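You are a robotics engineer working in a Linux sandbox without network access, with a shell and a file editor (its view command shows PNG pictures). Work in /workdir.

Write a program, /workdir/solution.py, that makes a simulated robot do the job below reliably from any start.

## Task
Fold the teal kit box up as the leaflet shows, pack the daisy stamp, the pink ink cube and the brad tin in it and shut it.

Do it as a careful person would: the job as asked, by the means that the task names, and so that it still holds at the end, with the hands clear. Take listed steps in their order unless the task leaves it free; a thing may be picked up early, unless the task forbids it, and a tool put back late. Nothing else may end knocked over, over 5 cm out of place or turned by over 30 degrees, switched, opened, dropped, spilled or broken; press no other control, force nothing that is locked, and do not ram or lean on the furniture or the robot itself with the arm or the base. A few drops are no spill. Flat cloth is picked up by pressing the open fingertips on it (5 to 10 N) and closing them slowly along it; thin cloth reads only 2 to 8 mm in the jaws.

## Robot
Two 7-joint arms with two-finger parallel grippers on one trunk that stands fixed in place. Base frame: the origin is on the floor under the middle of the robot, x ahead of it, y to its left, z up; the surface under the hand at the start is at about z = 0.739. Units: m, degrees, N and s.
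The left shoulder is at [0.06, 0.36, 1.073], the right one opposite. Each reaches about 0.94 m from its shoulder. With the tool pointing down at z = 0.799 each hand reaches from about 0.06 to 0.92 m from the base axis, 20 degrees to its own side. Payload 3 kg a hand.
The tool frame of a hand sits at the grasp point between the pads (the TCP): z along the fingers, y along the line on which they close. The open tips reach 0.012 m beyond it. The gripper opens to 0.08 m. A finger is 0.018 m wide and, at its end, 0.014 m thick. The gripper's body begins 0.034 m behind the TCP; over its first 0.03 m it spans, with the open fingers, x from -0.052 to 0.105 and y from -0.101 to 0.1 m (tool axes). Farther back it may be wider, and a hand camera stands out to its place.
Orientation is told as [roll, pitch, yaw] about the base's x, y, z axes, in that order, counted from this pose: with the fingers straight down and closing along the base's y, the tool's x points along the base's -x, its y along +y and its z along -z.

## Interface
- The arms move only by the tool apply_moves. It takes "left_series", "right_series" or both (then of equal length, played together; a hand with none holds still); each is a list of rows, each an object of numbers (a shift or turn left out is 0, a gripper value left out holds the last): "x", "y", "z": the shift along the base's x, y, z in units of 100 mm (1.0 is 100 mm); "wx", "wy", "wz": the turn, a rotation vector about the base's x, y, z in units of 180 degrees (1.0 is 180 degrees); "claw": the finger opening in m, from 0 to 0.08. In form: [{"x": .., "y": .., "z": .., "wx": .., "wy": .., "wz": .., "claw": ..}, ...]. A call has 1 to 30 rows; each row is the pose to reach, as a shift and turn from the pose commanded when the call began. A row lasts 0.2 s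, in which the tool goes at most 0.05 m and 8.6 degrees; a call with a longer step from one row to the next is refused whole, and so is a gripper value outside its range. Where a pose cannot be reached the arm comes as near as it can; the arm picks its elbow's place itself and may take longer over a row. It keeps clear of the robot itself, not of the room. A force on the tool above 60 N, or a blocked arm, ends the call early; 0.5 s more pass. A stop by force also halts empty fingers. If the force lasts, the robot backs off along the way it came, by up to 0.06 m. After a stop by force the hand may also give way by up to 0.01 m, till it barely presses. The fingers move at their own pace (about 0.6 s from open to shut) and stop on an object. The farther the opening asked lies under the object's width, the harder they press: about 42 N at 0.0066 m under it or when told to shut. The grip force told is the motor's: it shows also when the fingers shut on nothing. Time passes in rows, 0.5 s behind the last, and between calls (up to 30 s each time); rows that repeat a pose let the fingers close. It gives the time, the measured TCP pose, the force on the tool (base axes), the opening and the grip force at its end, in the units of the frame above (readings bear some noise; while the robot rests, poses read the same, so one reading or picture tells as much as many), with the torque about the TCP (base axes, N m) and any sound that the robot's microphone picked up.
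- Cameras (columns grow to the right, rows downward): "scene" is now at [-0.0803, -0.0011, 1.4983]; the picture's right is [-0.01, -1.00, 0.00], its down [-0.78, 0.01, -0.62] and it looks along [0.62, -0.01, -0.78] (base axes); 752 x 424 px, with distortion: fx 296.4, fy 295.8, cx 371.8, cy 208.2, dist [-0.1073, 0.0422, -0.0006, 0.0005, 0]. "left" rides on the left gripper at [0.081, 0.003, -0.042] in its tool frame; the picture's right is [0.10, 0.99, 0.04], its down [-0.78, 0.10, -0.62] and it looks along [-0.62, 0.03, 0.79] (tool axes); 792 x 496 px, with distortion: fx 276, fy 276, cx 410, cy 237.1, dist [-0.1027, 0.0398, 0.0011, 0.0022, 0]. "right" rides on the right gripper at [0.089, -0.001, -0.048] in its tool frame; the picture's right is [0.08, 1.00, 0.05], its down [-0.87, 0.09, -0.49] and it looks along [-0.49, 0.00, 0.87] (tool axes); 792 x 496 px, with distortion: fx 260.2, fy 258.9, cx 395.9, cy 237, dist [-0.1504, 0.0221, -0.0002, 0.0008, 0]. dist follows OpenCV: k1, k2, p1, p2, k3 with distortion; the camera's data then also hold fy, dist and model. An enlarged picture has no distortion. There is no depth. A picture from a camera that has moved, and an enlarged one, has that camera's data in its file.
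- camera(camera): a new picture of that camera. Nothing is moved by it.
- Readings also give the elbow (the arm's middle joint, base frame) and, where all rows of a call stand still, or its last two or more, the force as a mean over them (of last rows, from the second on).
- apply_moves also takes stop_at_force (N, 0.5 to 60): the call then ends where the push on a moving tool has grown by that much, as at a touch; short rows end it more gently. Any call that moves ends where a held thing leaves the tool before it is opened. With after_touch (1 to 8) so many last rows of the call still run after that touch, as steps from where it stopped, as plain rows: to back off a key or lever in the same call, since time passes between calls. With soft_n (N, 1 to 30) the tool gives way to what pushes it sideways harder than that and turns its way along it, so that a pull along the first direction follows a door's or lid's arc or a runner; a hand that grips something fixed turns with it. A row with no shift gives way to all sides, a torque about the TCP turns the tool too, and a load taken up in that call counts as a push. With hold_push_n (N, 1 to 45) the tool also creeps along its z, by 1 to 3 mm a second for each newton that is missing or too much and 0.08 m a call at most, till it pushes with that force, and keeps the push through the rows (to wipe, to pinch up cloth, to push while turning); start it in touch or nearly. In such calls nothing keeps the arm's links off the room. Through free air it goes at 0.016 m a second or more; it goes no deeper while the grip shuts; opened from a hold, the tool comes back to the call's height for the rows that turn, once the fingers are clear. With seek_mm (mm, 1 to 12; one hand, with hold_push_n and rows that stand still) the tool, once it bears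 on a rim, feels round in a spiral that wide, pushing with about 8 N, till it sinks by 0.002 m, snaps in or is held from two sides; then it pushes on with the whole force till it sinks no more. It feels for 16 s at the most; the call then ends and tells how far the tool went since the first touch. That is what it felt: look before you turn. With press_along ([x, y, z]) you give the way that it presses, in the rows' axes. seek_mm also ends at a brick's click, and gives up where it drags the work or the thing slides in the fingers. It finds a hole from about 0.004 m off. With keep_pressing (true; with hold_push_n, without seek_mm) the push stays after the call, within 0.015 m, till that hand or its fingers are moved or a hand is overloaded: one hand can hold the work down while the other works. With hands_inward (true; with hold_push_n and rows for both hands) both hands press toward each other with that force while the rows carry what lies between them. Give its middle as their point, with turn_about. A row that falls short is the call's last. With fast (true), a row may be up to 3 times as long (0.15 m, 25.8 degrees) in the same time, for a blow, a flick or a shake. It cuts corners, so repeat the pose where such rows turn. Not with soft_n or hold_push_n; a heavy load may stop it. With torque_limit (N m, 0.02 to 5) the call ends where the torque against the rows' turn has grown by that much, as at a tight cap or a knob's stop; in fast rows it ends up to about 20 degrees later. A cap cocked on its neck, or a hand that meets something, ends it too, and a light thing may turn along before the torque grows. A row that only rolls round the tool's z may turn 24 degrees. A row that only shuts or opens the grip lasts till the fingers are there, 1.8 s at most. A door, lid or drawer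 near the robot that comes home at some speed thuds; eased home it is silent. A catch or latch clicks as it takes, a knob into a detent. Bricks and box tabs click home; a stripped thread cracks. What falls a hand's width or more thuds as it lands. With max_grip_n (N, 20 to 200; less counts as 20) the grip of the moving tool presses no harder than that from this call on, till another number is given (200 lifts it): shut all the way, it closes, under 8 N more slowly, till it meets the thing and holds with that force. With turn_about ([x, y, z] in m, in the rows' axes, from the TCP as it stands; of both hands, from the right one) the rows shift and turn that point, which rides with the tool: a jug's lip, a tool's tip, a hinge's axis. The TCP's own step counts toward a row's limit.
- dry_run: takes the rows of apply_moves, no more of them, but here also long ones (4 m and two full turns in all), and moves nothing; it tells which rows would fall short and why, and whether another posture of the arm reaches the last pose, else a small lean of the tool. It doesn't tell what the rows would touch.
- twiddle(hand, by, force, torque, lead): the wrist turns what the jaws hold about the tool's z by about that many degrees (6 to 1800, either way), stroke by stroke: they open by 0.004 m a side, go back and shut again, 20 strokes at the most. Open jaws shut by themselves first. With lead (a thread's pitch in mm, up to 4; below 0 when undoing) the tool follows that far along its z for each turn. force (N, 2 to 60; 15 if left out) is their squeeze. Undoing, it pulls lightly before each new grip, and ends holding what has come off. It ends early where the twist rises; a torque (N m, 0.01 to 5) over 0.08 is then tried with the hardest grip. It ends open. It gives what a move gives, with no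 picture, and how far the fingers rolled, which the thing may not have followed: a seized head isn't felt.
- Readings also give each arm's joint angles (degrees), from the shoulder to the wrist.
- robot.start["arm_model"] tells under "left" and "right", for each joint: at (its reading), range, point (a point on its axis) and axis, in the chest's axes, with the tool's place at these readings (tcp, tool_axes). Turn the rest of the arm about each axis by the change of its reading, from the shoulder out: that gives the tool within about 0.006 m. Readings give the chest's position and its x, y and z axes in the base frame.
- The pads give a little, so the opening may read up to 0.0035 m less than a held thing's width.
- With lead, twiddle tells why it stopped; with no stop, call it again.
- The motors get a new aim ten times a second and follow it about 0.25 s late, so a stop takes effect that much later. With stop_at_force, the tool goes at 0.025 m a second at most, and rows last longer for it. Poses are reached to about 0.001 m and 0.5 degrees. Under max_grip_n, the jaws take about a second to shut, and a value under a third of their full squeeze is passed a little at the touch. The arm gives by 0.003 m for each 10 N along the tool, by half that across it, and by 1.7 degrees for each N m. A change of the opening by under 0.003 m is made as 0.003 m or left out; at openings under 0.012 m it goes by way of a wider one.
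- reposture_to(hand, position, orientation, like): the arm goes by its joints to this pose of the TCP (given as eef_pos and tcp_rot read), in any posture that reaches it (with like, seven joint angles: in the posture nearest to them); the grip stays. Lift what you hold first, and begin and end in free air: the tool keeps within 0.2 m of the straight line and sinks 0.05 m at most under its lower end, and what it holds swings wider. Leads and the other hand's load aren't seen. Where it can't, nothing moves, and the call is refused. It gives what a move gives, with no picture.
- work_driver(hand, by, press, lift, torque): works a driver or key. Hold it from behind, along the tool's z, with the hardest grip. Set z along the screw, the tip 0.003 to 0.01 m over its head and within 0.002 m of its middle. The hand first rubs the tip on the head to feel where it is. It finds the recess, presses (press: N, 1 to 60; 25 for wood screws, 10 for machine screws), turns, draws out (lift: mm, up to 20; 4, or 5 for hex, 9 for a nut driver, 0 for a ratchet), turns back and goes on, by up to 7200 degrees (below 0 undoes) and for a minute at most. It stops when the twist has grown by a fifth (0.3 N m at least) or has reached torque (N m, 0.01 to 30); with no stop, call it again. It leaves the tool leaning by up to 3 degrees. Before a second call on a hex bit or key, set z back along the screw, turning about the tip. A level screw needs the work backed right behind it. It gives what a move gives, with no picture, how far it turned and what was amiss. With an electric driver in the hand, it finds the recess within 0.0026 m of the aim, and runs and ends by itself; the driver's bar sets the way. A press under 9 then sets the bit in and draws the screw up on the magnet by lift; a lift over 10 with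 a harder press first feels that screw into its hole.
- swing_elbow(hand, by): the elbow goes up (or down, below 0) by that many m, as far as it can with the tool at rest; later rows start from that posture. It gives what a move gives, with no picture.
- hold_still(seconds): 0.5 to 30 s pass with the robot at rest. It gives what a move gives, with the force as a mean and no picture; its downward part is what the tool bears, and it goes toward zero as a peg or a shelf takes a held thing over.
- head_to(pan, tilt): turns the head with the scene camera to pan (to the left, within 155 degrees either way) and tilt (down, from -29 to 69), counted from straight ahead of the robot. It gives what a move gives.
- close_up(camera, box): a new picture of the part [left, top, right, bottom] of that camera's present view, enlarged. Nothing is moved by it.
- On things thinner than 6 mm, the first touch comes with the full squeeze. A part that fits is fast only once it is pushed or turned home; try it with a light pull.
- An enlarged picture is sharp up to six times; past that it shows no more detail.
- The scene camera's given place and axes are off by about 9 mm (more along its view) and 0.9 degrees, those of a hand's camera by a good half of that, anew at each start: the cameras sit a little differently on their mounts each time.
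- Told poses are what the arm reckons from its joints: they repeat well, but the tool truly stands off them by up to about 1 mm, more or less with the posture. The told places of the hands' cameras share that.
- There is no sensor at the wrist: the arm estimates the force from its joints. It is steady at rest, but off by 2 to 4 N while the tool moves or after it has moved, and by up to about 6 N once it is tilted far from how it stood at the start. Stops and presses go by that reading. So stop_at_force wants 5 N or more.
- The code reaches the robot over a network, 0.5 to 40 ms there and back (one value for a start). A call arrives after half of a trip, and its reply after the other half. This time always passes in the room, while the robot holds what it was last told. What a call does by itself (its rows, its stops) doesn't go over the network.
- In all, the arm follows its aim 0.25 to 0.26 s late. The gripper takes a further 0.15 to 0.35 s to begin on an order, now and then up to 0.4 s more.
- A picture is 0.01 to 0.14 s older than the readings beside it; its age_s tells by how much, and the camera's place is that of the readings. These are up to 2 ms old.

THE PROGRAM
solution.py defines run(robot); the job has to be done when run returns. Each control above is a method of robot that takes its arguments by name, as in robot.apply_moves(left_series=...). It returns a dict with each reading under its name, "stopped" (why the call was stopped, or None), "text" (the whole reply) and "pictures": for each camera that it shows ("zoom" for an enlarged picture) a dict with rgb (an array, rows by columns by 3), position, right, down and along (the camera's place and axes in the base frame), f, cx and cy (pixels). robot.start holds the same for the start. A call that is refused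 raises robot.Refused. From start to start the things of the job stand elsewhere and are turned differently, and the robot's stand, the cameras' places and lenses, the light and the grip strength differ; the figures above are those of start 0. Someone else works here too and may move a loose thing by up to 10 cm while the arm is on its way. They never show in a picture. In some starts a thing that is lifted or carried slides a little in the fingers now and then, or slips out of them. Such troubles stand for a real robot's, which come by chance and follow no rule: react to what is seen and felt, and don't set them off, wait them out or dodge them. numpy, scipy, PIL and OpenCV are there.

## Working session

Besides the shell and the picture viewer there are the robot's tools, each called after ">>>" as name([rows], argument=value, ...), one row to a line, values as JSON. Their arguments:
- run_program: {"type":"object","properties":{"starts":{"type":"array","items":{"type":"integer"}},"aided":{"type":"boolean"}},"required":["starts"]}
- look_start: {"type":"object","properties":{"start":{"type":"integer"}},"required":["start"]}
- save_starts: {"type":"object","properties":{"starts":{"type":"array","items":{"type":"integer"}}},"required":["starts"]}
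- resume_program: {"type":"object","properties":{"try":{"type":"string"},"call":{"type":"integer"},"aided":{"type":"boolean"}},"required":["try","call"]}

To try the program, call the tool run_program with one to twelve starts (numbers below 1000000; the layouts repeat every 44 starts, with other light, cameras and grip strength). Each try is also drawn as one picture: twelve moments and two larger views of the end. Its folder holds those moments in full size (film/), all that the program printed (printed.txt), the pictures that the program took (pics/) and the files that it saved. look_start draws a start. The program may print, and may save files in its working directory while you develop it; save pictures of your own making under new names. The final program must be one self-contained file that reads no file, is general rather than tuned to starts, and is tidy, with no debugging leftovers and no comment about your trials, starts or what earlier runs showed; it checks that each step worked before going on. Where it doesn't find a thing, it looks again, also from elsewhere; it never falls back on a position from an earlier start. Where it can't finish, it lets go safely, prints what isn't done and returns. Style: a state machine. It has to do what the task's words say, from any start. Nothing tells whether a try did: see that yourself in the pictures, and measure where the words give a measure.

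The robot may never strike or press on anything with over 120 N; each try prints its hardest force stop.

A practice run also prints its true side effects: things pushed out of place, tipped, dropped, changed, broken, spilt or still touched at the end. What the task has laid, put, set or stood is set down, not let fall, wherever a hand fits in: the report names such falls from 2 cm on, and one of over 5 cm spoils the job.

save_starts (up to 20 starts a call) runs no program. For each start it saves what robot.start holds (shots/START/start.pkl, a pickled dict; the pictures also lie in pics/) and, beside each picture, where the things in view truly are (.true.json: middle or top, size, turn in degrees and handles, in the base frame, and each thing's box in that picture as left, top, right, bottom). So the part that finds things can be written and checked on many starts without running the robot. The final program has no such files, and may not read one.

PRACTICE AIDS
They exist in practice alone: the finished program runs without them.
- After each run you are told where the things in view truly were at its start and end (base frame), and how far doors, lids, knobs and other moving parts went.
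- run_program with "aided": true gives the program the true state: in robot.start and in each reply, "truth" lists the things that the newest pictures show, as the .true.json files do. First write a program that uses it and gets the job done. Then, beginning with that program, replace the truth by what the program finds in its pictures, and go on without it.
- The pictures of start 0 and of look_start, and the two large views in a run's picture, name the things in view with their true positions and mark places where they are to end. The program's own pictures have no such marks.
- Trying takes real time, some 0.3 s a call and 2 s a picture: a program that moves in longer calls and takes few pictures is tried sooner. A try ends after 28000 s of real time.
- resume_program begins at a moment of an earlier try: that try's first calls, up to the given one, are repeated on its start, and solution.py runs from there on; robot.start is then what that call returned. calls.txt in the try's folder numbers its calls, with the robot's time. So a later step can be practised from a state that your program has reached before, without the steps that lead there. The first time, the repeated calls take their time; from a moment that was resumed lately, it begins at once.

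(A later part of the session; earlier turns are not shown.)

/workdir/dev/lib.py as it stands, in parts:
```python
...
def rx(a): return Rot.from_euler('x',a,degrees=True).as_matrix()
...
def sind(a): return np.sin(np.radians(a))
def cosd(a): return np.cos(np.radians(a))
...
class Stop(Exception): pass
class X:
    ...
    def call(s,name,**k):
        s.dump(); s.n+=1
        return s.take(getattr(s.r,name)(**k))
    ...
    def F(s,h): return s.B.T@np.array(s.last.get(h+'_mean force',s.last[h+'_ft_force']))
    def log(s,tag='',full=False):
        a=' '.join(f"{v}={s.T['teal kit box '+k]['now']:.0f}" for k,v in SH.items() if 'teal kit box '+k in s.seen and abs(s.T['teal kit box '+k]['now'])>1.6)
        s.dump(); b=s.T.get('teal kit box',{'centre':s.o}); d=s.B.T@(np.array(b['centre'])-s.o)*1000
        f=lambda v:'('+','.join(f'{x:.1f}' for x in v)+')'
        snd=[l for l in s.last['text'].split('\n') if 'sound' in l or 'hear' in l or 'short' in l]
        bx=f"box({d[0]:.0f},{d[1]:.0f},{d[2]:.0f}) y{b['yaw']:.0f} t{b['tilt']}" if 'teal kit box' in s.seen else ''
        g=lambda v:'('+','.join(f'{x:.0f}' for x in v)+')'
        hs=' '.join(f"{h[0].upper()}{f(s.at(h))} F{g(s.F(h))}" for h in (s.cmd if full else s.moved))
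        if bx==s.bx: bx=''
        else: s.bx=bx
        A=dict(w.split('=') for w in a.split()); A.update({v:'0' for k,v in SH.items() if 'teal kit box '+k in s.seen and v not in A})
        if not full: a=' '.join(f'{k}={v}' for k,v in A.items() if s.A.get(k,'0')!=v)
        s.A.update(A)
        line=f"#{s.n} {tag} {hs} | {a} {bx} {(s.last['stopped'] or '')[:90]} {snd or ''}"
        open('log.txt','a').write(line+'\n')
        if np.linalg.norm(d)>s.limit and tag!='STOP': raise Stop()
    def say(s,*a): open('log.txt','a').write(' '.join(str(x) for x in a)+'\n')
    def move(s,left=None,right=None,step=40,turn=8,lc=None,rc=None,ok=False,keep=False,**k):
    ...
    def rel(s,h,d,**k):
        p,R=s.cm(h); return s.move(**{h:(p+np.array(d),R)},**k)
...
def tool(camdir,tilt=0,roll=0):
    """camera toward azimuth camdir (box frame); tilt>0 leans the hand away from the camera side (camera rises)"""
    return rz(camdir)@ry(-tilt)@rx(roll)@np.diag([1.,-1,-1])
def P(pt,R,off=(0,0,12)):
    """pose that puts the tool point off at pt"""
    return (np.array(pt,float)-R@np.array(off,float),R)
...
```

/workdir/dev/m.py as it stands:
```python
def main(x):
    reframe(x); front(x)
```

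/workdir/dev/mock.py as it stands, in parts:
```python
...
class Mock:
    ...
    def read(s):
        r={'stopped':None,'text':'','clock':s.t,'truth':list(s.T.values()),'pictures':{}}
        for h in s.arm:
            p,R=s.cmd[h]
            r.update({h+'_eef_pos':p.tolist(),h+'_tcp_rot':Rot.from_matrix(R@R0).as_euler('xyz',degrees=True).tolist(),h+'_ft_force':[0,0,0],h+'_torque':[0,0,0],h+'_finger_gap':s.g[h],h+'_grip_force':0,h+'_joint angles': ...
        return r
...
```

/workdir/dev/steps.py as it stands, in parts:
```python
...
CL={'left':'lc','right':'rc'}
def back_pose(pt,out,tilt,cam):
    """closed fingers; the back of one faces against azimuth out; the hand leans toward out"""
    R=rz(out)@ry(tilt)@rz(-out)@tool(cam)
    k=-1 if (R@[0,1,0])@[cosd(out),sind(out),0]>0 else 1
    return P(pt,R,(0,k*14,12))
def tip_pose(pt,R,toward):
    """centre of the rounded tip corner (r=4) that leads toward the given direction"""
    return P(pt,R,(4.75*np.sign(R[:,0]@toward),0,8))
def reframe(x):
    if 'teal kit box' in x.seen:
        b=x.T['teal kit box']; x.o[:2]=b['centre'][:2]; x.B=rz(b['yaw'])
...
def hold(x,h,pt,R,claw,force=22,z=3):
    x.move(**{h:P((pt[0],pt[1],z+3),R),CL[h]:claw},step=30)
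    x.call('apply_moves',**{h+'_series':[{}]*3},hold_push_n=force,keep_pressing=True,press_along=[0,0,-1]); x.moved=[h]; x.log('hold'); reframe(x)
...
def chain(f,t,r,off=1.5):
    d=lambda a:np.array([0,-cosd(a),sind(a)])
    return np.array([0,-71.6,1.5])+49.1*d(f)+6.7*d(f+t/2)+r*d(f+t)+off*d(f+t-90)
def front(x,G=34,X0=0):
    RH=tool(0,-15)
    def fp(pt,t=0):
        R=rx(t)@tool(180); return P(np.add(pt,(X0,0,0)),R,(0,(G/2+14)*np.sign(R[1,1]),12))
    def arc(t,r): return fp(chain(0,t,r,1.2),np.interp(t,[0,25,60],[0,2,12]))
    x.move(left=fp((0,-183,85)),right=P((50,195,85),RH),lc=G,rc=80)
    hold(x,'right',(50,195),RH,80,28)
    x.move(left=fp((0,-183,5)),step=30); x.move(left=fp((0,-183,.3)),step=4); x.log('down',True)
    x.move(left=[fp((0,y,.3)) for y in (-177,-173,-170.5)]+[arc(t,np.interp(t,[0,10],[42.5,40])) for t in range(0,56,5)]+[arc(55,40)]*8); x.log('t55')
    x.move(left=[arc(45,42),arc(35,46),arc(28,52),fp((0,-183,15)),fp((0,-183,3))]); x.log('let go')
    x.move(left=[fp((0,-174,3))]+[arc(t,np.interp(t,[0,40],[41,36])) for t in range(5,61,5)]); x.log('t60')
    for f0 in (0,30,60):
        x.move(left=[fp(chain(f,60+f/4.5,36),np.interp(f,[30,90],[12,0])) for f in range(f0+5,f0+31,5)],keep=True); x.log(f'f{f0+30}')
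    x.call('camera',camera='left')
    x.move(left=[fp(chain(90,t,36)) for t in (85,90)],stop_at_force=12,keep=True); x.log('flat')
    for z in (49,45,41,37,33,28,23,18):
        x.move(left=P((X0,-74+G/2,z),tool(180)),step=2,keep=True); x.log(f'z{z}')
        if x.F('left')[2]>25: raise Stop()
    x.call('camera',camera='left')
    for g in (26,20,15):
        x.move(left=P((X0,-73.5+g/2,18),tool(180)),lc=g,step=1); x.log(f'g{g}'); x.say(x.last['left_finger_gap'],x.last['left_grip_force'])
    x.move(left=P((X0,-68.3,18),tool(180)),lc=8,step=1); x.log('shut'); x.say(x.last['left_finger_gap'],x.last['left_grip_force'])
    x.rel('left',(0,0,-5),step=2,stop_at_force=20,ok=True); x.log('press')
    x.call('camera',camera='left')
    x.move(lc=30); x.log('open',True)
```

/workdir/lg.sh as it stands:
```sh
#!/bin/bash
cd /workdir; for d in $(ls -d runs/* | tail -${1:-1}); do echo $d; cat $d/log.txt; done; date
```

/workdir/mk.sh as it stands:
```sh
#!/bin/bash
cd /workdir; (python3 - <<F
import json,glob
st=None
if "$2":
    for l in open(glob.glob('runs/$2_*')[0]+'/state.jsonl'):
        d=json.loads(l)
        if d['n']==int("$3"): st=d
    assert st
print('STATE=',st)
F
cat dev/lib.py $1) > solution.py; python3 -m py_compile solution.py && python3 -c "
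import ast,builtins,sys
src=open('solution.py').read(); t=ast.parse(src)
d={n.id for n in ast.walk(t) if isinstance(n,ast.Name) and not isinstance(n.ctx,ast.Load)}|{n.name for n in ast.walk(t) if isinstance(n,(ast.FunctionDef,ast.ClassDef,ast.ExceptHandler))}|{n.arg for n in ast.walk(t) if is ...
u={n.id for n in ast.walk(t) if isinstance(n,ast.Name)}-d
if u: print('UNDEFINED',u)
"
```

View /tmp/m.png

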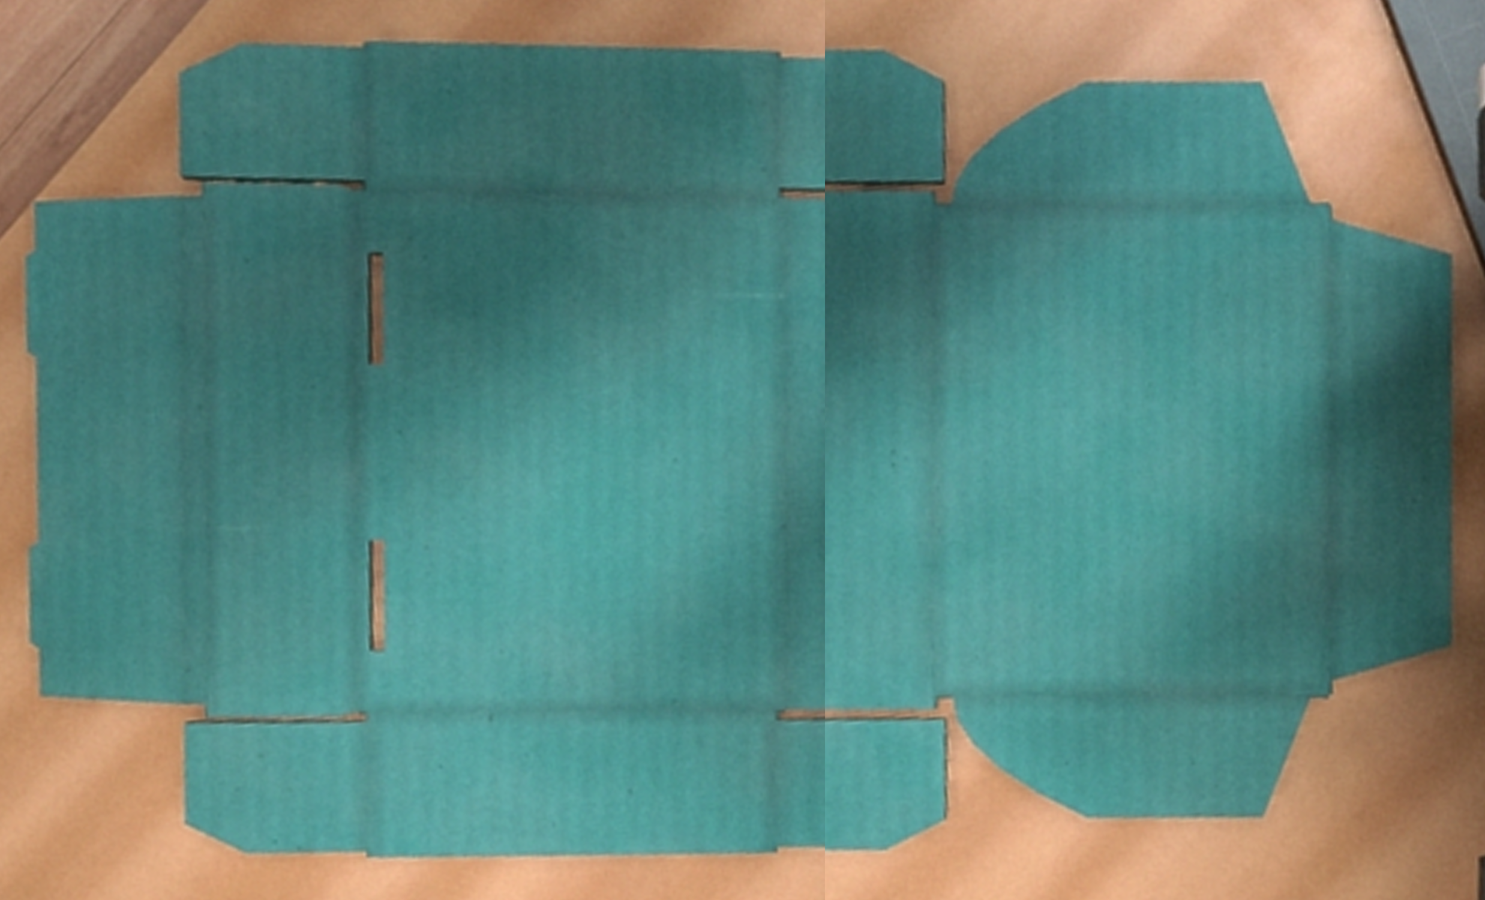

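```bash
cd /workdir
python3 - <<'E'
s=open('dev/steps.py').read()
i=s.index('def front(')
s=s[:i]+'''G=34; X0=-47
def fp(pt,t=0,l=0,X0=X0):
    R=rx(t)@tool(180,-l); return P(np.add(pt,(X0,0,0)),R,(5*(l>0),(G/2+14)*np.sign(R[1,1]),12))
def front(x):
    RH=tool(0,-15)
    def arc(t,r,l=0,X=0): return fp(chain(0,t,r,1.2),np.interp(t,[0,25,60],[0,2,12]),l,X)
    f0=lambda y,z:fp((0,y,z),0,0,0)
    x.move(left=f0(-183,85),right=P((50,195,85),RH),lc=G,rc=80)
    hold(x,'right',(50,195),RH,80,28)
    x.move(left=f0(-183,5),step=30); x.move(left=f0(-183,.3),step=4)
    x.move(left=[f0(y,.3) for y in (-177,-173,-170.5)]+[arc(t,np.interp(t,[0,10],[42.5,40])) for t in range(0,56,5)]+[arc(55,40)]*8); x.log('t55')
    x.move(left=[arc(45,42),arc(35,46),arc(28,52),f0(-183,15),f0(-183,3)]); x.log('let go')
    x.move(left=[f0(-174,3)]+[arc(t,np.interp(t,[0,40],[41,36])) for t in range(5,81,5)]); x.log('t80')
    x.move(left=[arc(65,38),arc(50,42),arc(35,50),f0(-186,20),fp((0,-186,12),4,15)]); x.log('let go')
    x.move(left=[fp((0,-172,12),4,15)]+[fp(chain(0,t,39),t/4,15) for t in range(20,61,8)]+[fp(chain(f,60+f/4.5,38),15,15) for f in range(6,91,6)]); x.log('f90')
    x.move(left=fp(chain(90,96,38),15,15),step=4,keep=True); x.log('flat')
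def pull(x):
    RH=tool(90,-12)
    x.rel('right',(0,0,80)); x.move(right=P((0,110,85),RH)); reframe(x); x.log('free',True)
    x.move(right=P((0,75,70),RH),rc=80); hold(x,'right',(0,75),RH,80,15,z=54)
    for g in (74,69,64):
        x.call('apply_moves',right_series=[{'claw':g/1000}]*6,hold_push_n=18,keep_pressing=True,press_along=[0,0,-1]); x.log(f'pull{g}',True)
    x.call('camera',camera='right')
def roll(x):
    R=rx(15)@tool(180,-15); off=(5,-G/2*np.sign(R[1,1]),12)
    for z in (36,31,26,20,14):
        x.move(left=P((X0,-74,z),R,off),step=2,keep=True); x.log(f'z{z}')
        if x.F('left')[2]>25: raise Stop()
    x.move(right=[P((0,80,90),tool(90,-12)),P((120,150,120),tool(45))]); x.log('away',True)
    x.move(left=P((X0,-74+G/2,18),tool(180)),step=3,turn=4); x.log('upright')
    x.call('camera',camera='left')
    for g in (26,20,15):
        x.move(left=P((X0,-73.5+g/2,18),tool(180)),lc=g,step=1); x.log(f'g{g}'); x.say(x.last['left_finger_gap'],x.last['left_grip_force'])
    x.move(left=P((X0,-68.3,18),tool(180)),lc=8,step=1); x.log('shut'); x.say(x.last['left_finger_gap'],x.last['left_grip_force'])
    x.rel('left',(0,0,-5),step=2,stop_at_force=20,ok=True); x.log('press')
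    x.call('camera',camera='left')
    x.move(lc=30); x.log('open',True)
'''
open('dev/steps.py','w').write(s)
open('dev/m.py','w').write('''def main(x):
    reframe(x); front(x); pull(x); roll(x)
''')
E
./mk.sh "dev/steps.py dev/m.py" 020 75; python3 dev/mock.py 17
```

```text
#89 clear 19 body/blk low 56 lg2 joint 61 rJ2 err 0 ['main:217', 'pull:198']
#90 clear 17 body/blk low 56 lg2 joint 60 rJ2 err 0 ['main:217', 'pull:198', 'hold:152']
#91 clear 17 body/blk low 56 lg2 joint 60 rJ2 err 0 ['main:217', 'pull:198']
#92 clear 17 body/blk low 56 lg2 joint 60 rJ2 err 0 ['main:217']
#93 clear 17 body/blk low 56 lg2 joint 60 rJ2 err 0 ['main:217']
#94 clear 17 body/blk low 56 lg2 joint 60 rJ2 err 0 ['main:217']
#96 clear 17 body/blk low 52 lg2 joint 23 lJ6 err 0 ['main:217', 'roll:205']
#97 clear 17 body/blk low 47 lg2 joint 22 lJ6 err 0 ['main:217', 'roll:205']
#98 clear 18 body/blk low 42 lg2 joint 22 lJ6 err 0 ['main:217', 'roll:205']
#99 clear 20 body/blk low 36 lg2 joint 21 lJ6 err 0 ['main:217', 'roll:205']
calls 110 time 51
```

>>> resume_program(try="020_start17", call=75, aided=true)

```text
start 17: the program ran to its end; ended at 224 s after 35 calls; force stops 0; side effects: the hand isn't clear of kit box; picture: runs/024_start17/film.png
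truly, at the start (base frame, m): teal kit box middle [0.505, -0.032, 0.751], turned -88.0 degrees; daisy stamp middle [0.418, 0.217, 0.765], turned -20.0 degrees; teal kit box inside top [0.507, -0.032, 0.752], turned -88.0 degrees; pink ink cube middle [0.412, 0.287, 0.766], turned 36.0 degrees; brad tin middle [0.438, 0.399, 0.765], turned 20.0 degrees; teal kit box front wall middle [0.409, -0.036, 0.751], turned to -0.0 degrees (shut 90.0, open 0.0); teal kit box wall top middle [0.381, -0.038, 0.751], turned to -0.0 degrees (shut 90.0, open 0.0); teal kit box inner wall middle [0.354, -0.039, 0.751], turned to -0.0 degrees (shut 90.0, open 0.0); teal kit box right front ear middle [0.412, -0.147, 0.751], turned to -0.0 degrees (shut 90.0, open 0.0); teal kit box left front ear middle [0.403, 0.074, 0.751], turned to -0.0 degrees (shut 90.0, open 0.0); teal kit box right side middle [0.51, -0.144, 0.751], turned to 0.0 degrees (shut 90.0, open 0.0); teal kit box left side middle [0.5, 0.079, 0.751], turned to -0.0 degrees (shut 90.0, open 0.0); kit goods board middle [0.423, 0.299, 0.752], turned 165.0 degrees; teal kit box back wall middle [0.601, -0.028, 0.751], turned to -0.0 degrees (shut 90.0, open 0.0); teal kit box right back ear middle [0.605, -0.139, 0.751], turned to 0.0 degrees (shut 90.0, open 0.0); teal kit box left back ear middle [0.596, 0.082, 0.751], turned to 0.0 degrees (shut 90.0, open 0.0)
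truly, at the end (base frame, m): teal kit box middle [0.523, -0.031, 0.751], turned -88.0 degrees; daisy stamp middle [0.418, 0.217, 0.765], turned -20.0 degrees; teal kit box inside top [0.525, -0.031, 0.752], turned -88.0 degrees; pink ink cube middle [0.412, 0.287, 0.766], turned 36.0 degrees; brad tin middle [0.438, 0.399, 0.765], turned 20.0 degrees; teal kit box left front ear middle [0.445, 0.028, 0.779], turned to 75.5 degrees (shut 90.0, open 0.0); teal kit box front wall middle [0.427, -0.035, 0.751], turned to 0.0 degrees (shut 90.0, open 0.0); teal kit box wall top middle [0.4, -0.036, 0.753], turned to 38.6 degrees (shut 90.0, open 0.0); teal kit box inner wall middle [0.38, -0.037, 0.772], turned to 6.1 degrees (shut 90.0, open 0.0); teal kit box left side middle [0.52, 0.059, 0.775], turned to 81.6 degrees (shut 90.0, open 0.0); teal kit box right front ear middle [0.452, -0.095, 0.779], turned to 79.2 degrees (shut 90.0, open 0.0); teal kit box right back ear middle [0.598, -0.091, 0.779], turned to 80.7 degrees (shut 90.0, open 0.0); teal kit box right lid wing middle [0.717, -0.124, 0.751], turned to 0.2 degrees (shut 90.0, open 0.0); teal kit box left back ear middle [0.593, 0.035, 0.779], turned to 81.0 degrees (shut 90.0, open 0.0); teal kit box right side middle [0.527, -0.121, 0.775], turned to 82.8 degrees (shut 90.0, open 0.0); teal kit box back wall middle [0.619, -0.027, 0.751], turned to -0.0 degrees (shut 90.0, open 0.0)
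truly, parts that move: teal kit box front wall turns from 90 (shut) to 0 (open) degrees: -0 at the start, -1 to 4.6 on the way, 0 at the end; teal kit box wall top turns from 90 (shut) to 0 (open) degrees: -0 at the start, -0.3 to 51.5 on the way, 38.6 at the end; teal kit box inner wall turns from 90 (shut) to 0 (open) degrees: -0 at the start, -0 to 21.7 on the way, 6.1 at the end; teal kit box right front ear turns from 90 (shut) to 0 (open) degrees: -0 at the start, -0 to 79.2 on the way, 79.2 at the end; teal kit box left front ear turns from 90 (shut) to 0 (open) degrees: -0 at the start, -0 to 84 on the way, 75.5 at the end; teal kit box right side turns from 90 (shut) to 0 (open) degrees: 0 at the start, 0 to 92.1 on the way, 82.8 at the end; teal kit box left side turns from 90 (shut) to 0 (open) degrees: -0 at the start, -0 to 92 on the way, 81.6 at the end; teal kit box back wall turns from 90 (shut) to 0 (open) degrees: -0 at the start, -0.7 to 2.1 on the way, -0 at the end
```

```bash
cd /workdir; ./lg.sh
```

```text
runs/024_start17
#78 hold R(52.8,197.4,17.2) F(2,-4,18) | RFE=79 LFE=79 RBE=81 box(-1,1,1) y-88 t0  
#81 t55 L(-0.1,-186.9,44.1) F(-2,-12,4) | WT=26 IW=21 box(0,4,1) y-88 t0  
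#82 let go L(-0.0,-210.5,13.4) F(1,-3,2) | WT=10 IW=7 box(1,4,1) y-88 t0  
#83 t80 L(0.2,-166.9,46.9) F(-0,-6,2) | FW=5 WT=45 IW=22   
#84 let go L(-45.1,-217.3,22.3) F(2,-1,0) | LBE=81 WT=19 IW=8 FW=0   
#85 f90 L(-45.1,-63.4,67.9) F(0,-3,0) | LS=82 RBE=80 WT=52 IW=7 box(0,4,1) y-88 t0  
#86 flat L(-45.4,-61.9,56.8) F(2,-2,2) | LFE=80   
#88 free L(-46.4,-62.5,56.5) F(1,-1,2) R(-0.3,111.6,96.0) F(1,0,-1) | RS=81 LS=81 RFE=79 LFE=84 RBE=80 LBE=81 WT=52 IW=7 box(0,0,1) y-88 t0  
#91 hold R(-1.8,79.1,62.6) F(0,1,9) | RS=84 LS=82 LFE=82 RBE=78 LBE=79 WT=51 box(-1,0,2) y-88 t1  
#92 pull74 L(-45.4,-62.8,56.7) F(2,-1,1) R(0.0,80.3,60.1) F(1,2,16) | RS=87 LS=86 RFE=79 LFE=81 RBE=77 LBE=78 WT=51 IW=7 BW=2 box(0,0,3) y-88 t2  
#93 pull69 L(-45.4,-62.8,56.7) F(2,-1,1) R(-0.1,80.3,57.9) F(2,3,18) | RS=90 LS=90 RFE=79 LFE=81 RBE=77 LBE=78 WT=51 IW=7 BW=2   
#94 pull64 L(-45.3,-62.8,56.7) F(2,-1,1) R(0.2,79.4,57.0) F(2,1,18) | RS=92 LS=92 RFE=79 LFE=81 RBE=78 LBE=79 WT=51 IW=7 box(0,0,2) y-88 t1  
#96 z36 L(-45.3,-60.9,53.2) F(3,-3,3) | LFE=83 LBE=78 box(0,0,1) y-88 t0  
#97 z31 L(-45.5,-61.0,47.5) F(1,-2,1) | LFE=84   
#98 z26 L(-45.6,-61.1,42.9) F(0,-1,1) |    
#99 z20 L(-45.3,-63.5,39.5) F(1,-5,8) | WT=49 box(0,1,1) y-88 t0  
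#100 z14 L(-44.9,-65.2,36.7) F(-2,-10,14) | WT=46 IW=8   
#101 away L(-46.2,-61.2,31.1) F(2,-2,0) R(120.5,147.2,124.5) F(-1,1,1) | RS=83 LS=82 RFE=79 LFE=79 RBE=81 LBE=81 WT=36 IW=6 box(0,13,1) y-88 t0  
#102 upright L(-46.2,-56.2,29.7) F(1,-0,0) | WT=38   
#104 g26 L(-46.8,-60.6,29.8) F(1,-1,1) |    
0.0262 0.0
#105 g20 L(-47.7,-64.2,30.4) F(2,1,1) |    
0.0203 0.0
#106 g15 L(-47.1,-65.6,30.5) F(1,-1,1) |    
0.0151 0.0
#107 shut L(-46.1,-69.0,29.4) F(2,-1,1) | LFE=75 WT=39 box(0,11,1) y-88 t0  
0.0083 0.2
#108 press L(-47.4,-67.9,25.0) F(1,-2,2) | LFE=76   
#110 open L(-47.4,-68.0,25.0) F(1,-2,2) R(120.5,147.2,124.5) F(-1,1,0) | RS=83 LS=82 RFE=79 LFE=76 RBE=81 LBE=81 WT=39 IW=6   
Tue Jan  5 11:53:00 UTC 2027
```

```bash
cd /workdir
python3 - <<'E'
s=open('dev/steps.py').read()
i=s.index('def front('); j=s.index('def pull(')
s=s[:i]+'''def front(x):
    RH=tool(0,-15)
    f0=lambda y,z:fp((0,y,z))
    x.move(left=f0(-186,85),right=P((20,195,85),RH),lc=G,rc=80)
    hold(x,'right',(20,195),RH,80,28)
    x.move(left=f0(-186,5),step=30); x.move(left=f0(-186,.3),step=4)
    def arc(f,r): return fp(chain(f,min(20,2*f),r,1.2),f/8)
    x.move(left=[f0(y,.3) for y in (-180,-176,-172.5)]+[arc(f,42) for f in np.linspace(0,30,13)]+[arc(30,42)]*5); x.log('f30')
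    x.move(left=[arc(22,45),arc(15,50),arc(12,56),f0(-188,25),f0(-188,8)]); x.log('let go')
    x.move(left=[f0(-176,8)]+[fp(chain(f,min(25,2*f),np.interp(f,[0,40],[42,36])),3) for f in range(4,41,4)]); x.log('f40')
    x.move(left=[fp(chain(f,25+(f-40)/2,36),3) for f in range(45,91,5)],keep=True); x.log('f90')
    x.move(left=[fp(chain(90,t,37),(t-50)/3,(t-50)/3) for t in range(55,96,5)],keep=True); x.log('flat')
    if x.F('left')[2]<4: raise Stop()
'''+s[j:]
s=s.replace("(74,69,64)","(74,68)").replace("(0,75","(0,72")
open('dev/steps.py','w').write(s)
E
./mk.sh "dev/steps.py dev/m.py" 020 75; python3 dev/mock.py 17 | head -4
```

```text
calls 87 time 19
```

>>> resume_program(try="020_start17", call=75, aided=true)

```text
start 17: the program ran to its end; ended at 221 s after 33 calls; force stops 0; side effects: kit box inner is still touched; picture: runs/025_start17/film.png
truly, at the start (base frame, m): teal kit box middle [0.505, -0.032, 0.751], turned -88.0 degrees; daisy stamp middle [0.418, 0.217, 0.765], turned -20.0 degrees; teal kit box inside top [0.507, -0.032, 0.752], turned -88.0 degrees; pink ink cube middle [0.412, 0.287, 0.766], turned 36.0 degrees; brad tin middle [0.438, 0.399, 0.765], turned 20.0 degrees; teal kit box front wall middle [0.409, -0.036, 0.751], turned to -0.0 degrees (shut 90.0, open 0.0); teal kit box wall top middle [0.381, -0.038, 0.751], turned to -0.0 degrees (shut 90.0, open 0.0); teal kit box inner wall middle [0.354, -0.039, 0.751], turned to -0.0 degrees (shut 90.0, open 0.0); teal kit box right front ear middle [0.412, -0.147, 0.751], turned to -0.0 degrees (shut 90.0, open 0.0); teal kit box left front ear middle [0.403, 0.074, 0.751], turned to -0.0 degrees (shut 90.0, open 0.0); teal kit box right side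 middle [0.51, -0.144, 0.751], turned to 0.0 degrees (shut 90.0, open 0.0); teal kit box left side middle [0.5, 0.079, 0.751], turned to -0.0 degrees (shut 90.0, open 0.0); kit goods board middle [0.423, 0.299, 0.752], turned 165.0 degrees; teal kit box back wall middle [0.601, -0.028, 0.751], turned to -0.0 degrees (shut 90.0, open 0.0); teal kit box right back ear middle [0.605, -0.139, 0.751], turned to 0.0 degrees (shut 90.0, open 0.0); teal kit box left back ear middle [0.596, 0.082, 0.751], turned to 0.0 degrees (shut 90.0, open 0.0)
truly, at the end (base frame, m): teal kit box middle [0.509, -0.026, 0.751], turned -88.0 degrees; daisy stamp middle [0.418, 0.217, 0.765], turned -20.0 degrees; teal kit box inside top [0.511, -0.026, 0.752], turned -88.0 degrees; pink ink cube middle [0.412, 0.287, 0.766], turned 36.0 degrees; brad tin middle [0.438, 0.399, 0.765], turned 20.0 degrees; teal kit box left front ear middle [0.438, 0.029, 0.776], turned to 89.4 degrees (shut 90.0, open 0.0); teal kit box inner wall middle [0.454, -0.028, 0.781], turned to 73.4 degrees (shut 90.0, open 0.0); teal kit box front wall middle [0.437, -0.029, 0.776], turned to 87.9 degrees (shut 90.0, open 0.0); teal kit box wall top middle [0.439, -0.029, 0.801], turned to 78.6 degrees (shut 90.0, open 0.0); teal kit box left side middle [0.506, 0.061, 0.776], turned to 88.2 degrees (shut 90.0, open 0.0); teal kit box right lid wing middle [0.703, -0.119, 0.751], turned to 0.1 degrees (shut 90.0, open 0.0); teal kit box left back ear middle [0.58, 0.037, 0.776], turned to 79.3 degrees (shut 90.0, open 0.0); teal kit box right back ear middle [0.586, -0.084, 0.776], turned to 76.2 degrees (shut 90.0, open 0.0); teal kit box right side middle [0.512, -0.113, 0.776], turned to 88.2 degrees (shut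 90.0, open 0.0); teal kit box back wall middle [0.605, -0.022, 0.751], turned to -0.0 degrees (shut 90.0, open 0.0); teal kit box lid middle [0.696, -0.019, 0.751], turned to 0.0 degrees (shut 90.0, open 0.0)
truly, parts that move: teal kit box front wall turns from 90 (shut) to 0 (open) degrees: -0 at the start, -0 to 92.9 on the way, 87.9 at the end; teal kit box wall top turns from 90 (shut) to 0 (open) degrees: -0 at the start, -0.3 to 99 on the way, 78.6 at the end; teal kit box inner wall turns from 90 (shut) to 0 (open) degrees: -0 at the start, -0 to 84.9 on the way, 73.4 at the end; teal kit box right front ear turns from 90 (shut) to 0 (open) degrees: -0 at the start, -0 to 110.8 on the way, 89.4 at the end; teal kit box left front ear turns from 90 (shut) to 0 (open) degrees: -0 at the start, -0 to 110.9 on the way, 89.4 at the end; teal kit box right side turns from 90 (shut) to 0 (open) degrees: 0 at the start, 0 to 91.6 on the way, 88.2 at the end; teal kit box left side turns from 90 (shut) to 0 (open) degrees: -0 at the start, -0 to 91.6 on the way, 88.2 at the end; teal kit box back wall turns from 90 (shut) to 0 (open) degrees: -0 at the start, -0.4 to 1 on the way, -0 at the end
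```

```bash
cd /workdir; ./lg.sh
```

```text
runs/025_start17
#78 hold R(22.8,197.5,17.2) F(3,-4,18) | LFE=79 RBE=81 LBE=81 box(-1,2,1) y-88 t0  
#81 f30 L(-47.6,-180.6,71.0) F(-2,-8,1) | FW=19 WT=21 IW=14 box(-1,3,1) y-88 t0  
#82 let go L(-46.8,-217.1,20.1) F(-0,-2,2) | FW=5 WT=7 IW=0   
#83 f40 L(-46.8,-162.5,81.5) F(-1,-6,2) | FW=30 WT=27 IW=14 box(0,3,1) y-88 t0  
#84 f90 L(-45.7,-74.4,92.2) F(2,-4,3) | LS=78 RFE=104 LFE=104 FW=93 IW=10 box(-1,3,1) y-88 t0  
#85 flat L(-45.2,-62.4,64.8) F(-2,-3,15) | LS=83 RFE=110 LFE=110 FW=92 WT=66 IW=14 box(0,3,1) y-88 t0  
#87 free L(-44.5,-65.1,63.5) F(1,-3,12) R(0.4,110.1,96.9) F(1,2,1) | RS=85 LS=85 RFE=111 LFE=111 RBE=81 LBE=81 FW=92 WT=72 IW=13 box(0,0,1) y-88 t0  
#90 hold R(-0.4,76.1,62.0) F(1,1,10) | RS=88 LS=88 RFE=96 LFE=96 RBE=78 LBE=77 FW=91 WT=82 IW=10   
#91 pull74 L(-44.8,-65.3,60.2) F(1,-2,5) R(-0.6,76.5,59.7) F(0,-0,17) | RS=92 LS=92 RFE=90 LFE=90 RBE=77 LBE=76 FW=90 WT=83 IW=9   
#92 pull68 L(-44.8,-65.3,60.1) F(1,-2,5) R(-2.4,76.2,58.3) F(-1,1,17) | RS=91 LS=92 RFE=90 LFE=90 RBE=76 LBE=77 FW=90 WT=84 IW=9 box(0,0,1) y-89 t0  
#94 z36 L(-44.3,-61.4,54.1) F(1,-3,4) | WT=96 IW=8   
#95 z31 L(-44.4,-61.2,50.9) F(1,-3,8) | FW=91 WT=98 IW=12   
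#96 z26 L(-44.5,-60.4,46.1) F(1,-1,8) | WT=99 IW=20   
#97 z20 L(-44.2,-60.2,40.5) F(2,-0,9) | FW=90 IW=30   
#98 z14 L(-44.2,-61.1,35.3) F(2,-3,10) | IW=38   
#99 away L(-44.7,-59.4,32.7) F(1,-1,6) R(121.1,147.4,123.7) F(-2,0,0) | RS=91 LS=92 RFE=90 LFE=90 RBE=76 LBE=79 FW=90 WT=98 IW=38   
#100 upright L(-47.1,-57.8,29.3) F(-0,-3,3) | IW=45 box(-5,-2,1) y-88 t0  
#102 g26 L(-47.0,-61.3,29.0) F(-1,-3,-1) | IW=56 box(-6,-1,1) y-88 t0  
0.0253 3.5
#103 g20 L(-46.8,-63.9,30.4) F(-1,-1,-2) | LS=91 FW=89 WT=97 IW=62 box(-5,-1,2) y-88 t1  
0.0221 7.1
#104 g15 L(-47.0,-65.7,31.8) F(0,-2,2) | RS=89 LS=89 WT=89 IW=74 box(-5,-2,2) y-88 t1  
0.0196 14.3
#105 shut L(-46.8,-67.0,31.1) F(-0,-1,4) | WT=83 IW=81 box(-5,-3,2) y-88 t1  
0.0183 22.1
#106 press L(-46.8,-67.4,29.6) F(-3,-1,17) | FW=90 WT=80 IW=85 box(-5,-3,1) y-88 t0  
#108 open L(-46.5,-66.9,30.1) F(-1,-2,2) R(121.8,147.2,123.3) F(-1,-1,1) | RS=88 LS=88 RFE=89 LFE=89 RBE=76 LBE=79 FW=88 WT=79 IW=73 box(-5,-6,1) y-88 t0  
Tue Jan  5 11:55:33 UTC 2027
```

```bash
cd /workdir
cat > dev/m.py <<'E'
def main(x):
    reframe(x)
    def st(t): x.log(t+' gap %.1f %.0fN'%(x.last['left_finger_gap']*1000,x.last['left_grip_force']))
    x.move(left=P((X0,-61,18),tool(180)),lc=25); st('25')
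    x.move(left=P((X0,-61,10),tool(180)),step=2); st('low')
    for k in range(3):
        x.move(left=P((X0,-66,10),tool(180)),lc=0,step=1); st('shut')
        x.call('hold_still',seconds=3); st('wait')
        if k==0: x.call('camera',camera='left')
        x.move(lc=24); st('open'); reframe(x)
E
./mk.sh "dev/steps.py dev/m.py" 025 100
```

```text
(no output)
```

>>> resume_program(try="025_start17", call=100, aided=true)

```text
start 17: the program ran to its end; ended at 236 s after 13 calls; force stops 0; side effects: kit box roll is still touched; picture: runs/026_start17/film.png
truly, at the start (base frame, m): teal kit box middle [0.505, -0.032, 0.751], turned -88.0 degrees; daisy stamp middle [0.418, 0.217, 0.765], turned -20.0 degrees; teal kit box inside top [0.507, -0.032, 0.752], turned -88.0 degrees; pink ink cube middle [0.412, 0.287, 0.766], turned 36.0 degrees; brad tin middle [0.438, 0.399, 0.765], turned 20.0 degrees; teal kit box front wall middle [0.409, -0.036, 0.751], turned to -0.0 degrees (shut 90.0, open 0.0); teal kit box wall top middle [0.381, -0.038, 0.751], turned to -0.0 degrees (shut 90.0, open 0.0); teal kit box inner wall middle [0.354, -0.039, 0.751], turned to -0.0 degrees (shut 90.0, open 0.0); teal kit box right front ear middle [0.412, -0.147, 0.751], turned to -0.0 degrees (shut 90.0, open 0.0); teal kit box left front ear middle [0.403, 0.074, 0.751], turned to -0.0 degrees (shut 90.0, open 0.0); teal kit box right side middle [0.51, -0.144, 0.751], turned to 0.0 degrees (shut 90.0, open 0.0); teal kit box left side middle [0.5, 0.079, 0.751], turned to -0.0 degrees (shut 90.0, open 0.0); kit goods board middle [0.423, 0.299, 0.752], turned 165.0 degrees; teal kit box back wall middle [0.601, -0.028, 0.751], turned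 to -0.0 degrees (shut 90.0, open 0.0); teal kit box right back ear middle [0.605, -0.139, 0.751], turned to 0.0 degrees (shut 90.0, open 0.0); teal kit box left back ear middle [0.596, 0.082, 0.751], turned to 0.0 degrees (shut 90.0, open 0.0)
truly, at the end (base frame, m): teal kit box middle [0.518, -0.013, 0.751], turned -88.0 degrees; daisy stamp middle [0.418, 0.217, 0.765], turned -20.0 degrees; teal kit box inside top [0.519, -0.013, 0.752], turned -88.0 degrees; pink ink cube middle [0.412, 0.287, 0.766], turned 36.0 degrees; brad tin middle [0.438, 0.399, 0.765], turned 20.0 degrees; teal kit box left front ear middle [0.447, 0.042, 0.776], turned to 89.6 degrees (shut 90.0, open 0.0); teal kit box front wall middle [0.446, -0.016, 0.776], turned to 89.6 degrees (shut 90.0, open 0.0); teal kit box inner wall middle [0.453, -0.015, 0.777], turned to 101.3 degrees (shut 90.0, open 0.0); teal kit box wall top middle [0.449, -0.015, 0.801], turned to 77.6 degrees (shut 90.0, open 0.0); teal kit box left side middle [0.515, 0.074, 0.776], turned to 88.6 degrees (shut 90.0, open 0.0); teal kit box right lid wing middle [0.711, -0.107, 0.751], turned to 0.1 degrees (shut 90.0, open 0.0); teal kit box left back ear middle [0.589, 0.05, 0.776], turned to 79.3 degrees (shut 90.0, open 0.0); teal kit box right back ear middle [0.595, -0.071, 0.776], turned to 76.2 degrees (shut 90.0, open 0.0); teal kit box right side middle [0.521, -0.1, 0.776], turned to 88.6 degrees (shut 90.0, open 0.0); teal kit box back wall middle [0.614, -0.01, 0.751], turned to -0.0 degrees (shut 90.0, open 0.0); teal kit box lid middle [0.705, -0.006, 0.751], turned to 0.0 degrees (shut 90.0, open 0.0)
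truly, parts that move: teal kit box front wall turns from 90 (shut) to 0 (open) degrees: -0 at the start, -0 to 92.9 on the way, 89.6 at the end; teal kit box wall top turns from 90 (shut) to 0 (open) degrees: -0 at the start, -0.3 to 99 on the way, 77.6 at the end; teal kit box inner wall turns from 90 (shut) to 0 (open) degrees: -0 at the start, -0 to 109.3 on the way, 101.3 at the end; teal kit box right front ear turns from 90 (shut) to 0 (open) degrees: -0 at the start, -0 to 110.8 on the way, 89.6 at the end; teal kit box left front ear turns from 90 (shut) to 0 (open) degrees: -0 at the start, -0 to 110.9 on the way, 89.6 at the end; teal kit box right side turns from 90 (shut) to 0 (open) degrees: 0 at the start, 0 to 91.6 on the way, 88.6 at the end; teal kit box left side turns from 90 (shut) to 0 (open) degrees: -0 at the start, -0 to 91.6 on the way, 88.6 at the end; teal kit box back wall turns from 90 (shut) to 0 (open) degrees: -0 at the start, -0.4 to 0.1 on the way, -0 at the end
```

```bash
cd /workdir; ./lg.sh
```

```text
runs/026_start17
#101 25 gap 24.1 4N L(-47.1,-61.4,29.5) F(2,-3,4) | RS=91 LS=92 RFE=90 LFE=90 RBE=76 LBE=79 FW=90 WT=98 IW=58 box(-6,0,1) y-88 t0  
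left the tool
#103 low gap 25.5 2N L(-46.4,-61.1,25.2) F(2,-3,8) |  box(-5,-1,1) y-88 t0  
#104 shut gap 12.4 17N L(-46.3,-65.6,25.0) F(2,-4,13) | RS=88 LS=88 WT=69 IW=105 box(-5,1,1) y-88 t0  
#105 wait gap 12.0 16N L(-46.3,-65.7,25.0) F(2,-5,14) | IW=106   
#107 open gap 24.4 0N L(-46.0,-66.5,24.8) F(1,-2,-1) | WT=70 IW=108 box(-5,2,1) y-88 t0  
#108 shut gap 9.2 25N L(-47.4,-66.0,19.8) F(3,-5,10) | WT=71 IW=109 box(-3,3,1) y-88 t0  
#109 wait gap 9.2 25N L(-47.4,-65.9,19.8) F(3,-4,10) |    
#110 open gap 24.1 0N L(-47.5,-66.1,19.8) F(3,-3,1) | WT=70 box(-4,1,1) y-88 t0  
#111 shut gap 9.3 25N L(-48.1,-65.8,19.7) F(4,-3,2) | WT=72 IW=108 box(-4,3,1) y-88 t0  
#112 wait gap 9.3 24N L(-48.1,-65.8,19.7) F(4,-3,3) |    
#113 open gap 24.3 0N L(-48.5,-65.7,19.1) F(3,-3,2) | RS=89 LS=89 WT=78 IW=101 box(-4,2,1) y-88 t0  
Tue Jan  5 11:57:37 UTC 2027
```

```bash
cd /workdir
sed -i "s/if 'sound' in l or 'hear' in l or 'short' in l/if any(w in l for w in ('sound','hear','short','click','thud'))/" dev/lib.py
cat >> dev/steps.py <<'E'
def crease(x,h,c,out,L,cam):
    """c: point on the hinge, out: azimuth of the flat panel, L: its width; lifts it to 100 degrees in two goes"""
    u=np.array([cosd(out),sind(out),0]); c=np.array([c[0],c[1],0.]); Z=np.array([0,0,1.])
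    def lp(d,z,t=0): return back_pose(c+d*u+z*Z,out,t,cam)
    def ap(a,r): return lp(r*cosd(a)+1.2*sind(a),r*sind(a)-1.2*cosd(a)+1.5,np.interp(a,[0,25,70],[0,3,15]))
    x.move(**{h:[lp(L+7,75),lp(L+7,5)],CL[h]:0},step=30)
    x.move(**{h:lp(L+7,.3)},step=4)
    x.move(**{h:[lp(L+1,.3),lp(L-3,.3)]+[ap(a,L-8.5) for a in range(0,61,5)]+[ap(60,L-8.5)]*5}); x.log('lifted')
    RP=tool(out,-12)
    def tp(d,z): return tip_pose(c+d*u+z*Z,RP,-u)
    def on(a,r=L-11): return tp(r*cosd(a)+5.5*sind(a),1.5+r*sind(a)-5.5*cosd(a))
    x.move(**{h:[ap(48,L-6),ap(36,L-2),ap(28,L+4),lp(L+10,16),tp(L+10,16),tp(L+10,7)]}); x.log('let go')
    x.move(**{h:[tp(L+3,7),tp(L-3,7.5)]+[on(a) for a in range(30,127,8)]}); x.log('up')
    return on,tp
E
cat > dev/m.py <<'E'
def main(x):
    reframe(x)
    r=x.call('apply_moves',left_series=[{}]*10,hold_push_n=22); x.log('home',True); x.say(r['text'][:250])
    x.rel('left',(0,0,70)); x.log('up',True); reframe(x)
    RH=tool(180,-10)
    x.move(left=P((-35,200,85),RH),right=P((150,200,85),tool(0)),lc=60); hold(x,'left',(-35,200),RH,60,25)
    on,tp=crease(x,'right',(81.8,200),0,40.4,-90)
    x.move(left=[P((-35,200,30),RH),P((-110,200,85),RH)]); x.log('away',True)
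    for A in (140,150,160,168):
        x.move(right=[on(a) for a in np.linspace(100,130,5)]) if A>140 else 0
        r=x.move(right=[on(a) for a in np.linspace(130,A,8)],stop_at_force=12,ok=True); x.log(f'over{A}')
        x.call('hold_still',seconds=8); x.log('held')
        x.move(right=[on(a) for a in np.linspace(A if not r['stopped'] else 130,70,12)]); x.log('rel')
        if r['stopped']: break
E
./mk.sh "dev/steps.py dev/m.py" 026 113; python3 dev/mock.py 17 | head
```

```text
#121 clear 19 blk/body low 26 rg2 joint 50 rJ2 err 0 ['main:236', 'crease:223']
#123 clear 6 l5/l5 low 25 rg1 joint 50 rJ2 err 0 ['main:236', 'crease:228']
#124 clear 4 l5/l5 low 47 rg1 joint 47 lJ2 err 0 ['main:237']
calls 139 time 82
```

>>> resume_program(try="026_start17", call=113, aided=true)

```text
start 17: the program ran to its end; ended at 322 s after 26 calls; force stops 0; side effects: none; picture: runs/027_start17/film.png
truly, at the start (base frame, m): teal kit box middle [0.505, -0.032, 0.751], turned -88.0 degrees; daisy stamp middle [0.418, 0.217, 0.765], turned -20.0 degrees; teal kit box inside top [0.507, -0.032, 0.752], turned -88.0 degrees; pink ink cube middle [0.412, 0.287, 0.766], turned 36.0 degrees; brad tin middle [0.438, 0.399, 0.765], turned 20.0 degrees; teal kit box front wall middle [0.409, -0.036, 0.751], turned to -0.0 degrees (shut 90.0, open 0.0); teal kit box wall top middle [0.381, -0.038, 0.751], turned to -0.0 degrees (shut 90.0, open 0.0); teal kit box inner wall middle [0.354, -0.039, 0.751], turned to -0.0 degrees (shut 90.0, open 0.0); teal kit box right front ear middle [0.412, -0.147, 0.751], turned to -0.0 degrees (shut 90.0, open 0.0); teal kit box left front ear middle [0.403, 0.074, 0.751], turned to -0.0 degrees (shut 90.0,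 open 0.0); teal kit box right side middle [0.51, -0.144, 0.751], turned to 0.0 degrees (shut 90.0, open 0.0); teal kit box left side middle [0.5, 0.079, 0.751], turned to -0.0 degrees (shut 90.0, open 0.0); kit goods board middle [0.423, 0.299, 0.752], turned 165.0 degrees; teal kit box back wall middle [0.601, -0.028, 0.751], turned to -0.0 degrees (shut 90.0, open 0.0); teal kit box right back ear middle [0.605, -0.139, 0.751], turned to 0.0 degrees (shut 90.0, open 0.0); teal kit box left back ear middle [0.596, 0.082, 0.751], turned to 0.0 degrees (shut 90.0, open 0.0)
truly, at the end (base frame, m): teal kit box middle [0.515, 0.005, 0.751], turned -79.0 degrees; daisy stamp middle [0.418, 0.217, 0.765], turned -20.0 degrees; teal kit box inside top [0.516, 0.005, 0.752], turned -79.0 degrees; pink ink cube middle [0.412, 0.287, 0.766], turned 36.0 degrees; brad tin middle [0.438, 0.399, 0.765], turned 20.0 degrees; teal kit box right lid wing middle [0.719, -0.047, 0.767], turned to 62.6 degrees (shut 90.0, open 0.0); teal kit box left lid wing middle [0.682, 0.14, 0.751], turned to 0.1 degrees (shut 90.0, open 0.0); teal kit box lid middle [0.698, 0.041, 0.751], turned to 0.0 degrees (shut 90.0, open 0.0); teal kit box lid flap middle [0.783, 0.058, 0.751], turned to 0.1 degrees (shut 90.0, open 0.0); teal kit box right back ear middle [0.599, -0.04, 0.776], turned to 76.2 degrees (shut 90.0, open 0.0); teal kit box left back ear middle [0.575, 0.078, 0.776], turned to 79.3 degrees (shut 90.0, open 0.0); teal kit box back wall middle [0.609, 0.023, 0.751], turned to -0.0 degrees (shut 90.0, open 0.0); teal kit box right side middle [0.531, -0.08, 0.776], turned to 89.2 degrees (shut 90.0, open 0.0); teal kit box left side middle [0.498, 0.09, 0.776], turned to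 89.2 degrees (shut 90.0, open 0.0); kit box leaflet middle [0.923, -0.001, 0.882], turned -78.0 degrees; teal kit box left front ear middle [0.436, 0.048, 0.776], turned to 89.6 degrees (shut 90.0, open 0.0)
truly, parts that move: teal kit box front wall turns from 90 (shut) to 0 (open) degrees: -0 at the start, -0 to 90.5 on the way, 89.4 at the end; teal kit box wall top turns from 90 (shut) to 0 (open) degrees: -0 at the start, -0 to 98.4 on the way, 88.8 at the end; teal kit box inner wall turns from 90 (shut) to 0 (open) degrees: -0 at the start, -0 to 109.3 on the way, 90.4 at the end; teal kit box right front ear turns from 90 (shut) to 0 (open) degrees: -0 at the start, -0 to -0 on the way, -0 at the end; teal kit box left front ear turns from 90 (shut) to 0 (open) degrees: -0 at the start, -0 to 90.5 on the way, 89.6 at the end; teal kit box right side turns from 90 (shut) to 0 (open) degrees: 0 at the start, 0 to 90.8 on the way, 89.2 at the end; teal kit box left side turns from 90 (shut) to 0 (open) degrees: -0 at the start, -0 to 91.5 on the way, 89.2 at the end; teal kit box back wall turns from 90 (shut) to 0 (open) degrees: -0 at the start, -0.1 to -0 on the way, -0 at the end
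```

```bash
cd /workdir; ./lg.sh
```

```text
runs/027_start17
#114 home L(-43.6,-65.7,17.6) F(-2,-4,20) R(139.8,143.7,123.4) F(-1,-1,1) | RS=89 LS=89 LFE=90 RBE=76 LBE=79 FW=90 WT=89 IW=90 box(1,-0,1) y-88 t0  ['heard: click, click']
clock: 238.9
left_eef_pos: [0.4508, 0.0283, 0.7671]
left_tcp_rot: [0.5, -0.4, -88.1]
left_ft_force: [-4.2, 2.0, 21.9]
left_mean force: [-3.96, 1.54, 20.0]
left_torque: [0.1, -0.26, 0.16]
left_finger_gap: 0.0243
left_grip_force: 0.1
left_joint angles:
#115 up L(-44.5,-71.5,81.7) F(1,-1,-1) R(139.8,144.1,123.1) F(-0,1,1) | RS=89 LS=89 LFE=90 RBE=76 LBE=79 FW=89 WT=89 IW=90   
#118 hold L(-35.6,201.1,16.2) F(-2,-5,17) |  box(0,1,1) y-88 t0  
#121 lifted R(121.4,201.8,39.2) F(13,-0,8) | RW=46 box(-4,2,1) y-88 t0  
#122 let go R(131.8,198.2,14.2) F(-1,-1,6) | RW=21 box(-3,1,1) y-88 t0  
#123 up R(77.0,200.3,32.1) F(4,1,1) | RW=126 box(-3,2,1) y-88 t0  
#124 away L(-109.2,195.6,82.4) F(2,-3,-0) R(75.5,200.6,31.3) F(-1,1,-0) | RS=89 LS=89 RBE=76 LBE=79 IW=90 RW=64 box(-13,-2,1) y-82 t0  
#125 over140 R(69.3,199.9,32.2) F(1,-1,0) | RW=63 box(-16,-3,1) y-80 t0  
#126 held R(69.3,199.9,32.2) F(0,-1,0) |    
#127 rel R(103.5,199.6,34.3) F(-0,0,0) |    
#129 over150 R(65.4,199.3,27.4) F(0,1,0) |  box(-18,-3,1) y-80 t0  
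#130 held R(65.7,199.4,27.6) F(0,1,0) |    
#131 rel R(102.5,199.7,34.4) F(0,1,1) |    
#133 over160 R(62.8,199.9,23.2) F(0,-1,0) |  box(-18,-3,1) y-79 t0  
#134 held R(63.0,200.0,23.3) F(0,-1,0) |    
#135 rel R(103.3,200.7,34.8) F(-0,1,-0) |    
#137 over168 R(60.7,199.9,20.2) F(-1,1,-0) |  box(-19,-3,1) y-79 t0  
#138 held R(60.7,199.9,20.4) F(-1,1,-0) |    
#139 rel R(103.2,200.3,33.6) F(1,-1,-0) |    
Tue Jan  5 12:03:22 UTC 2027
```

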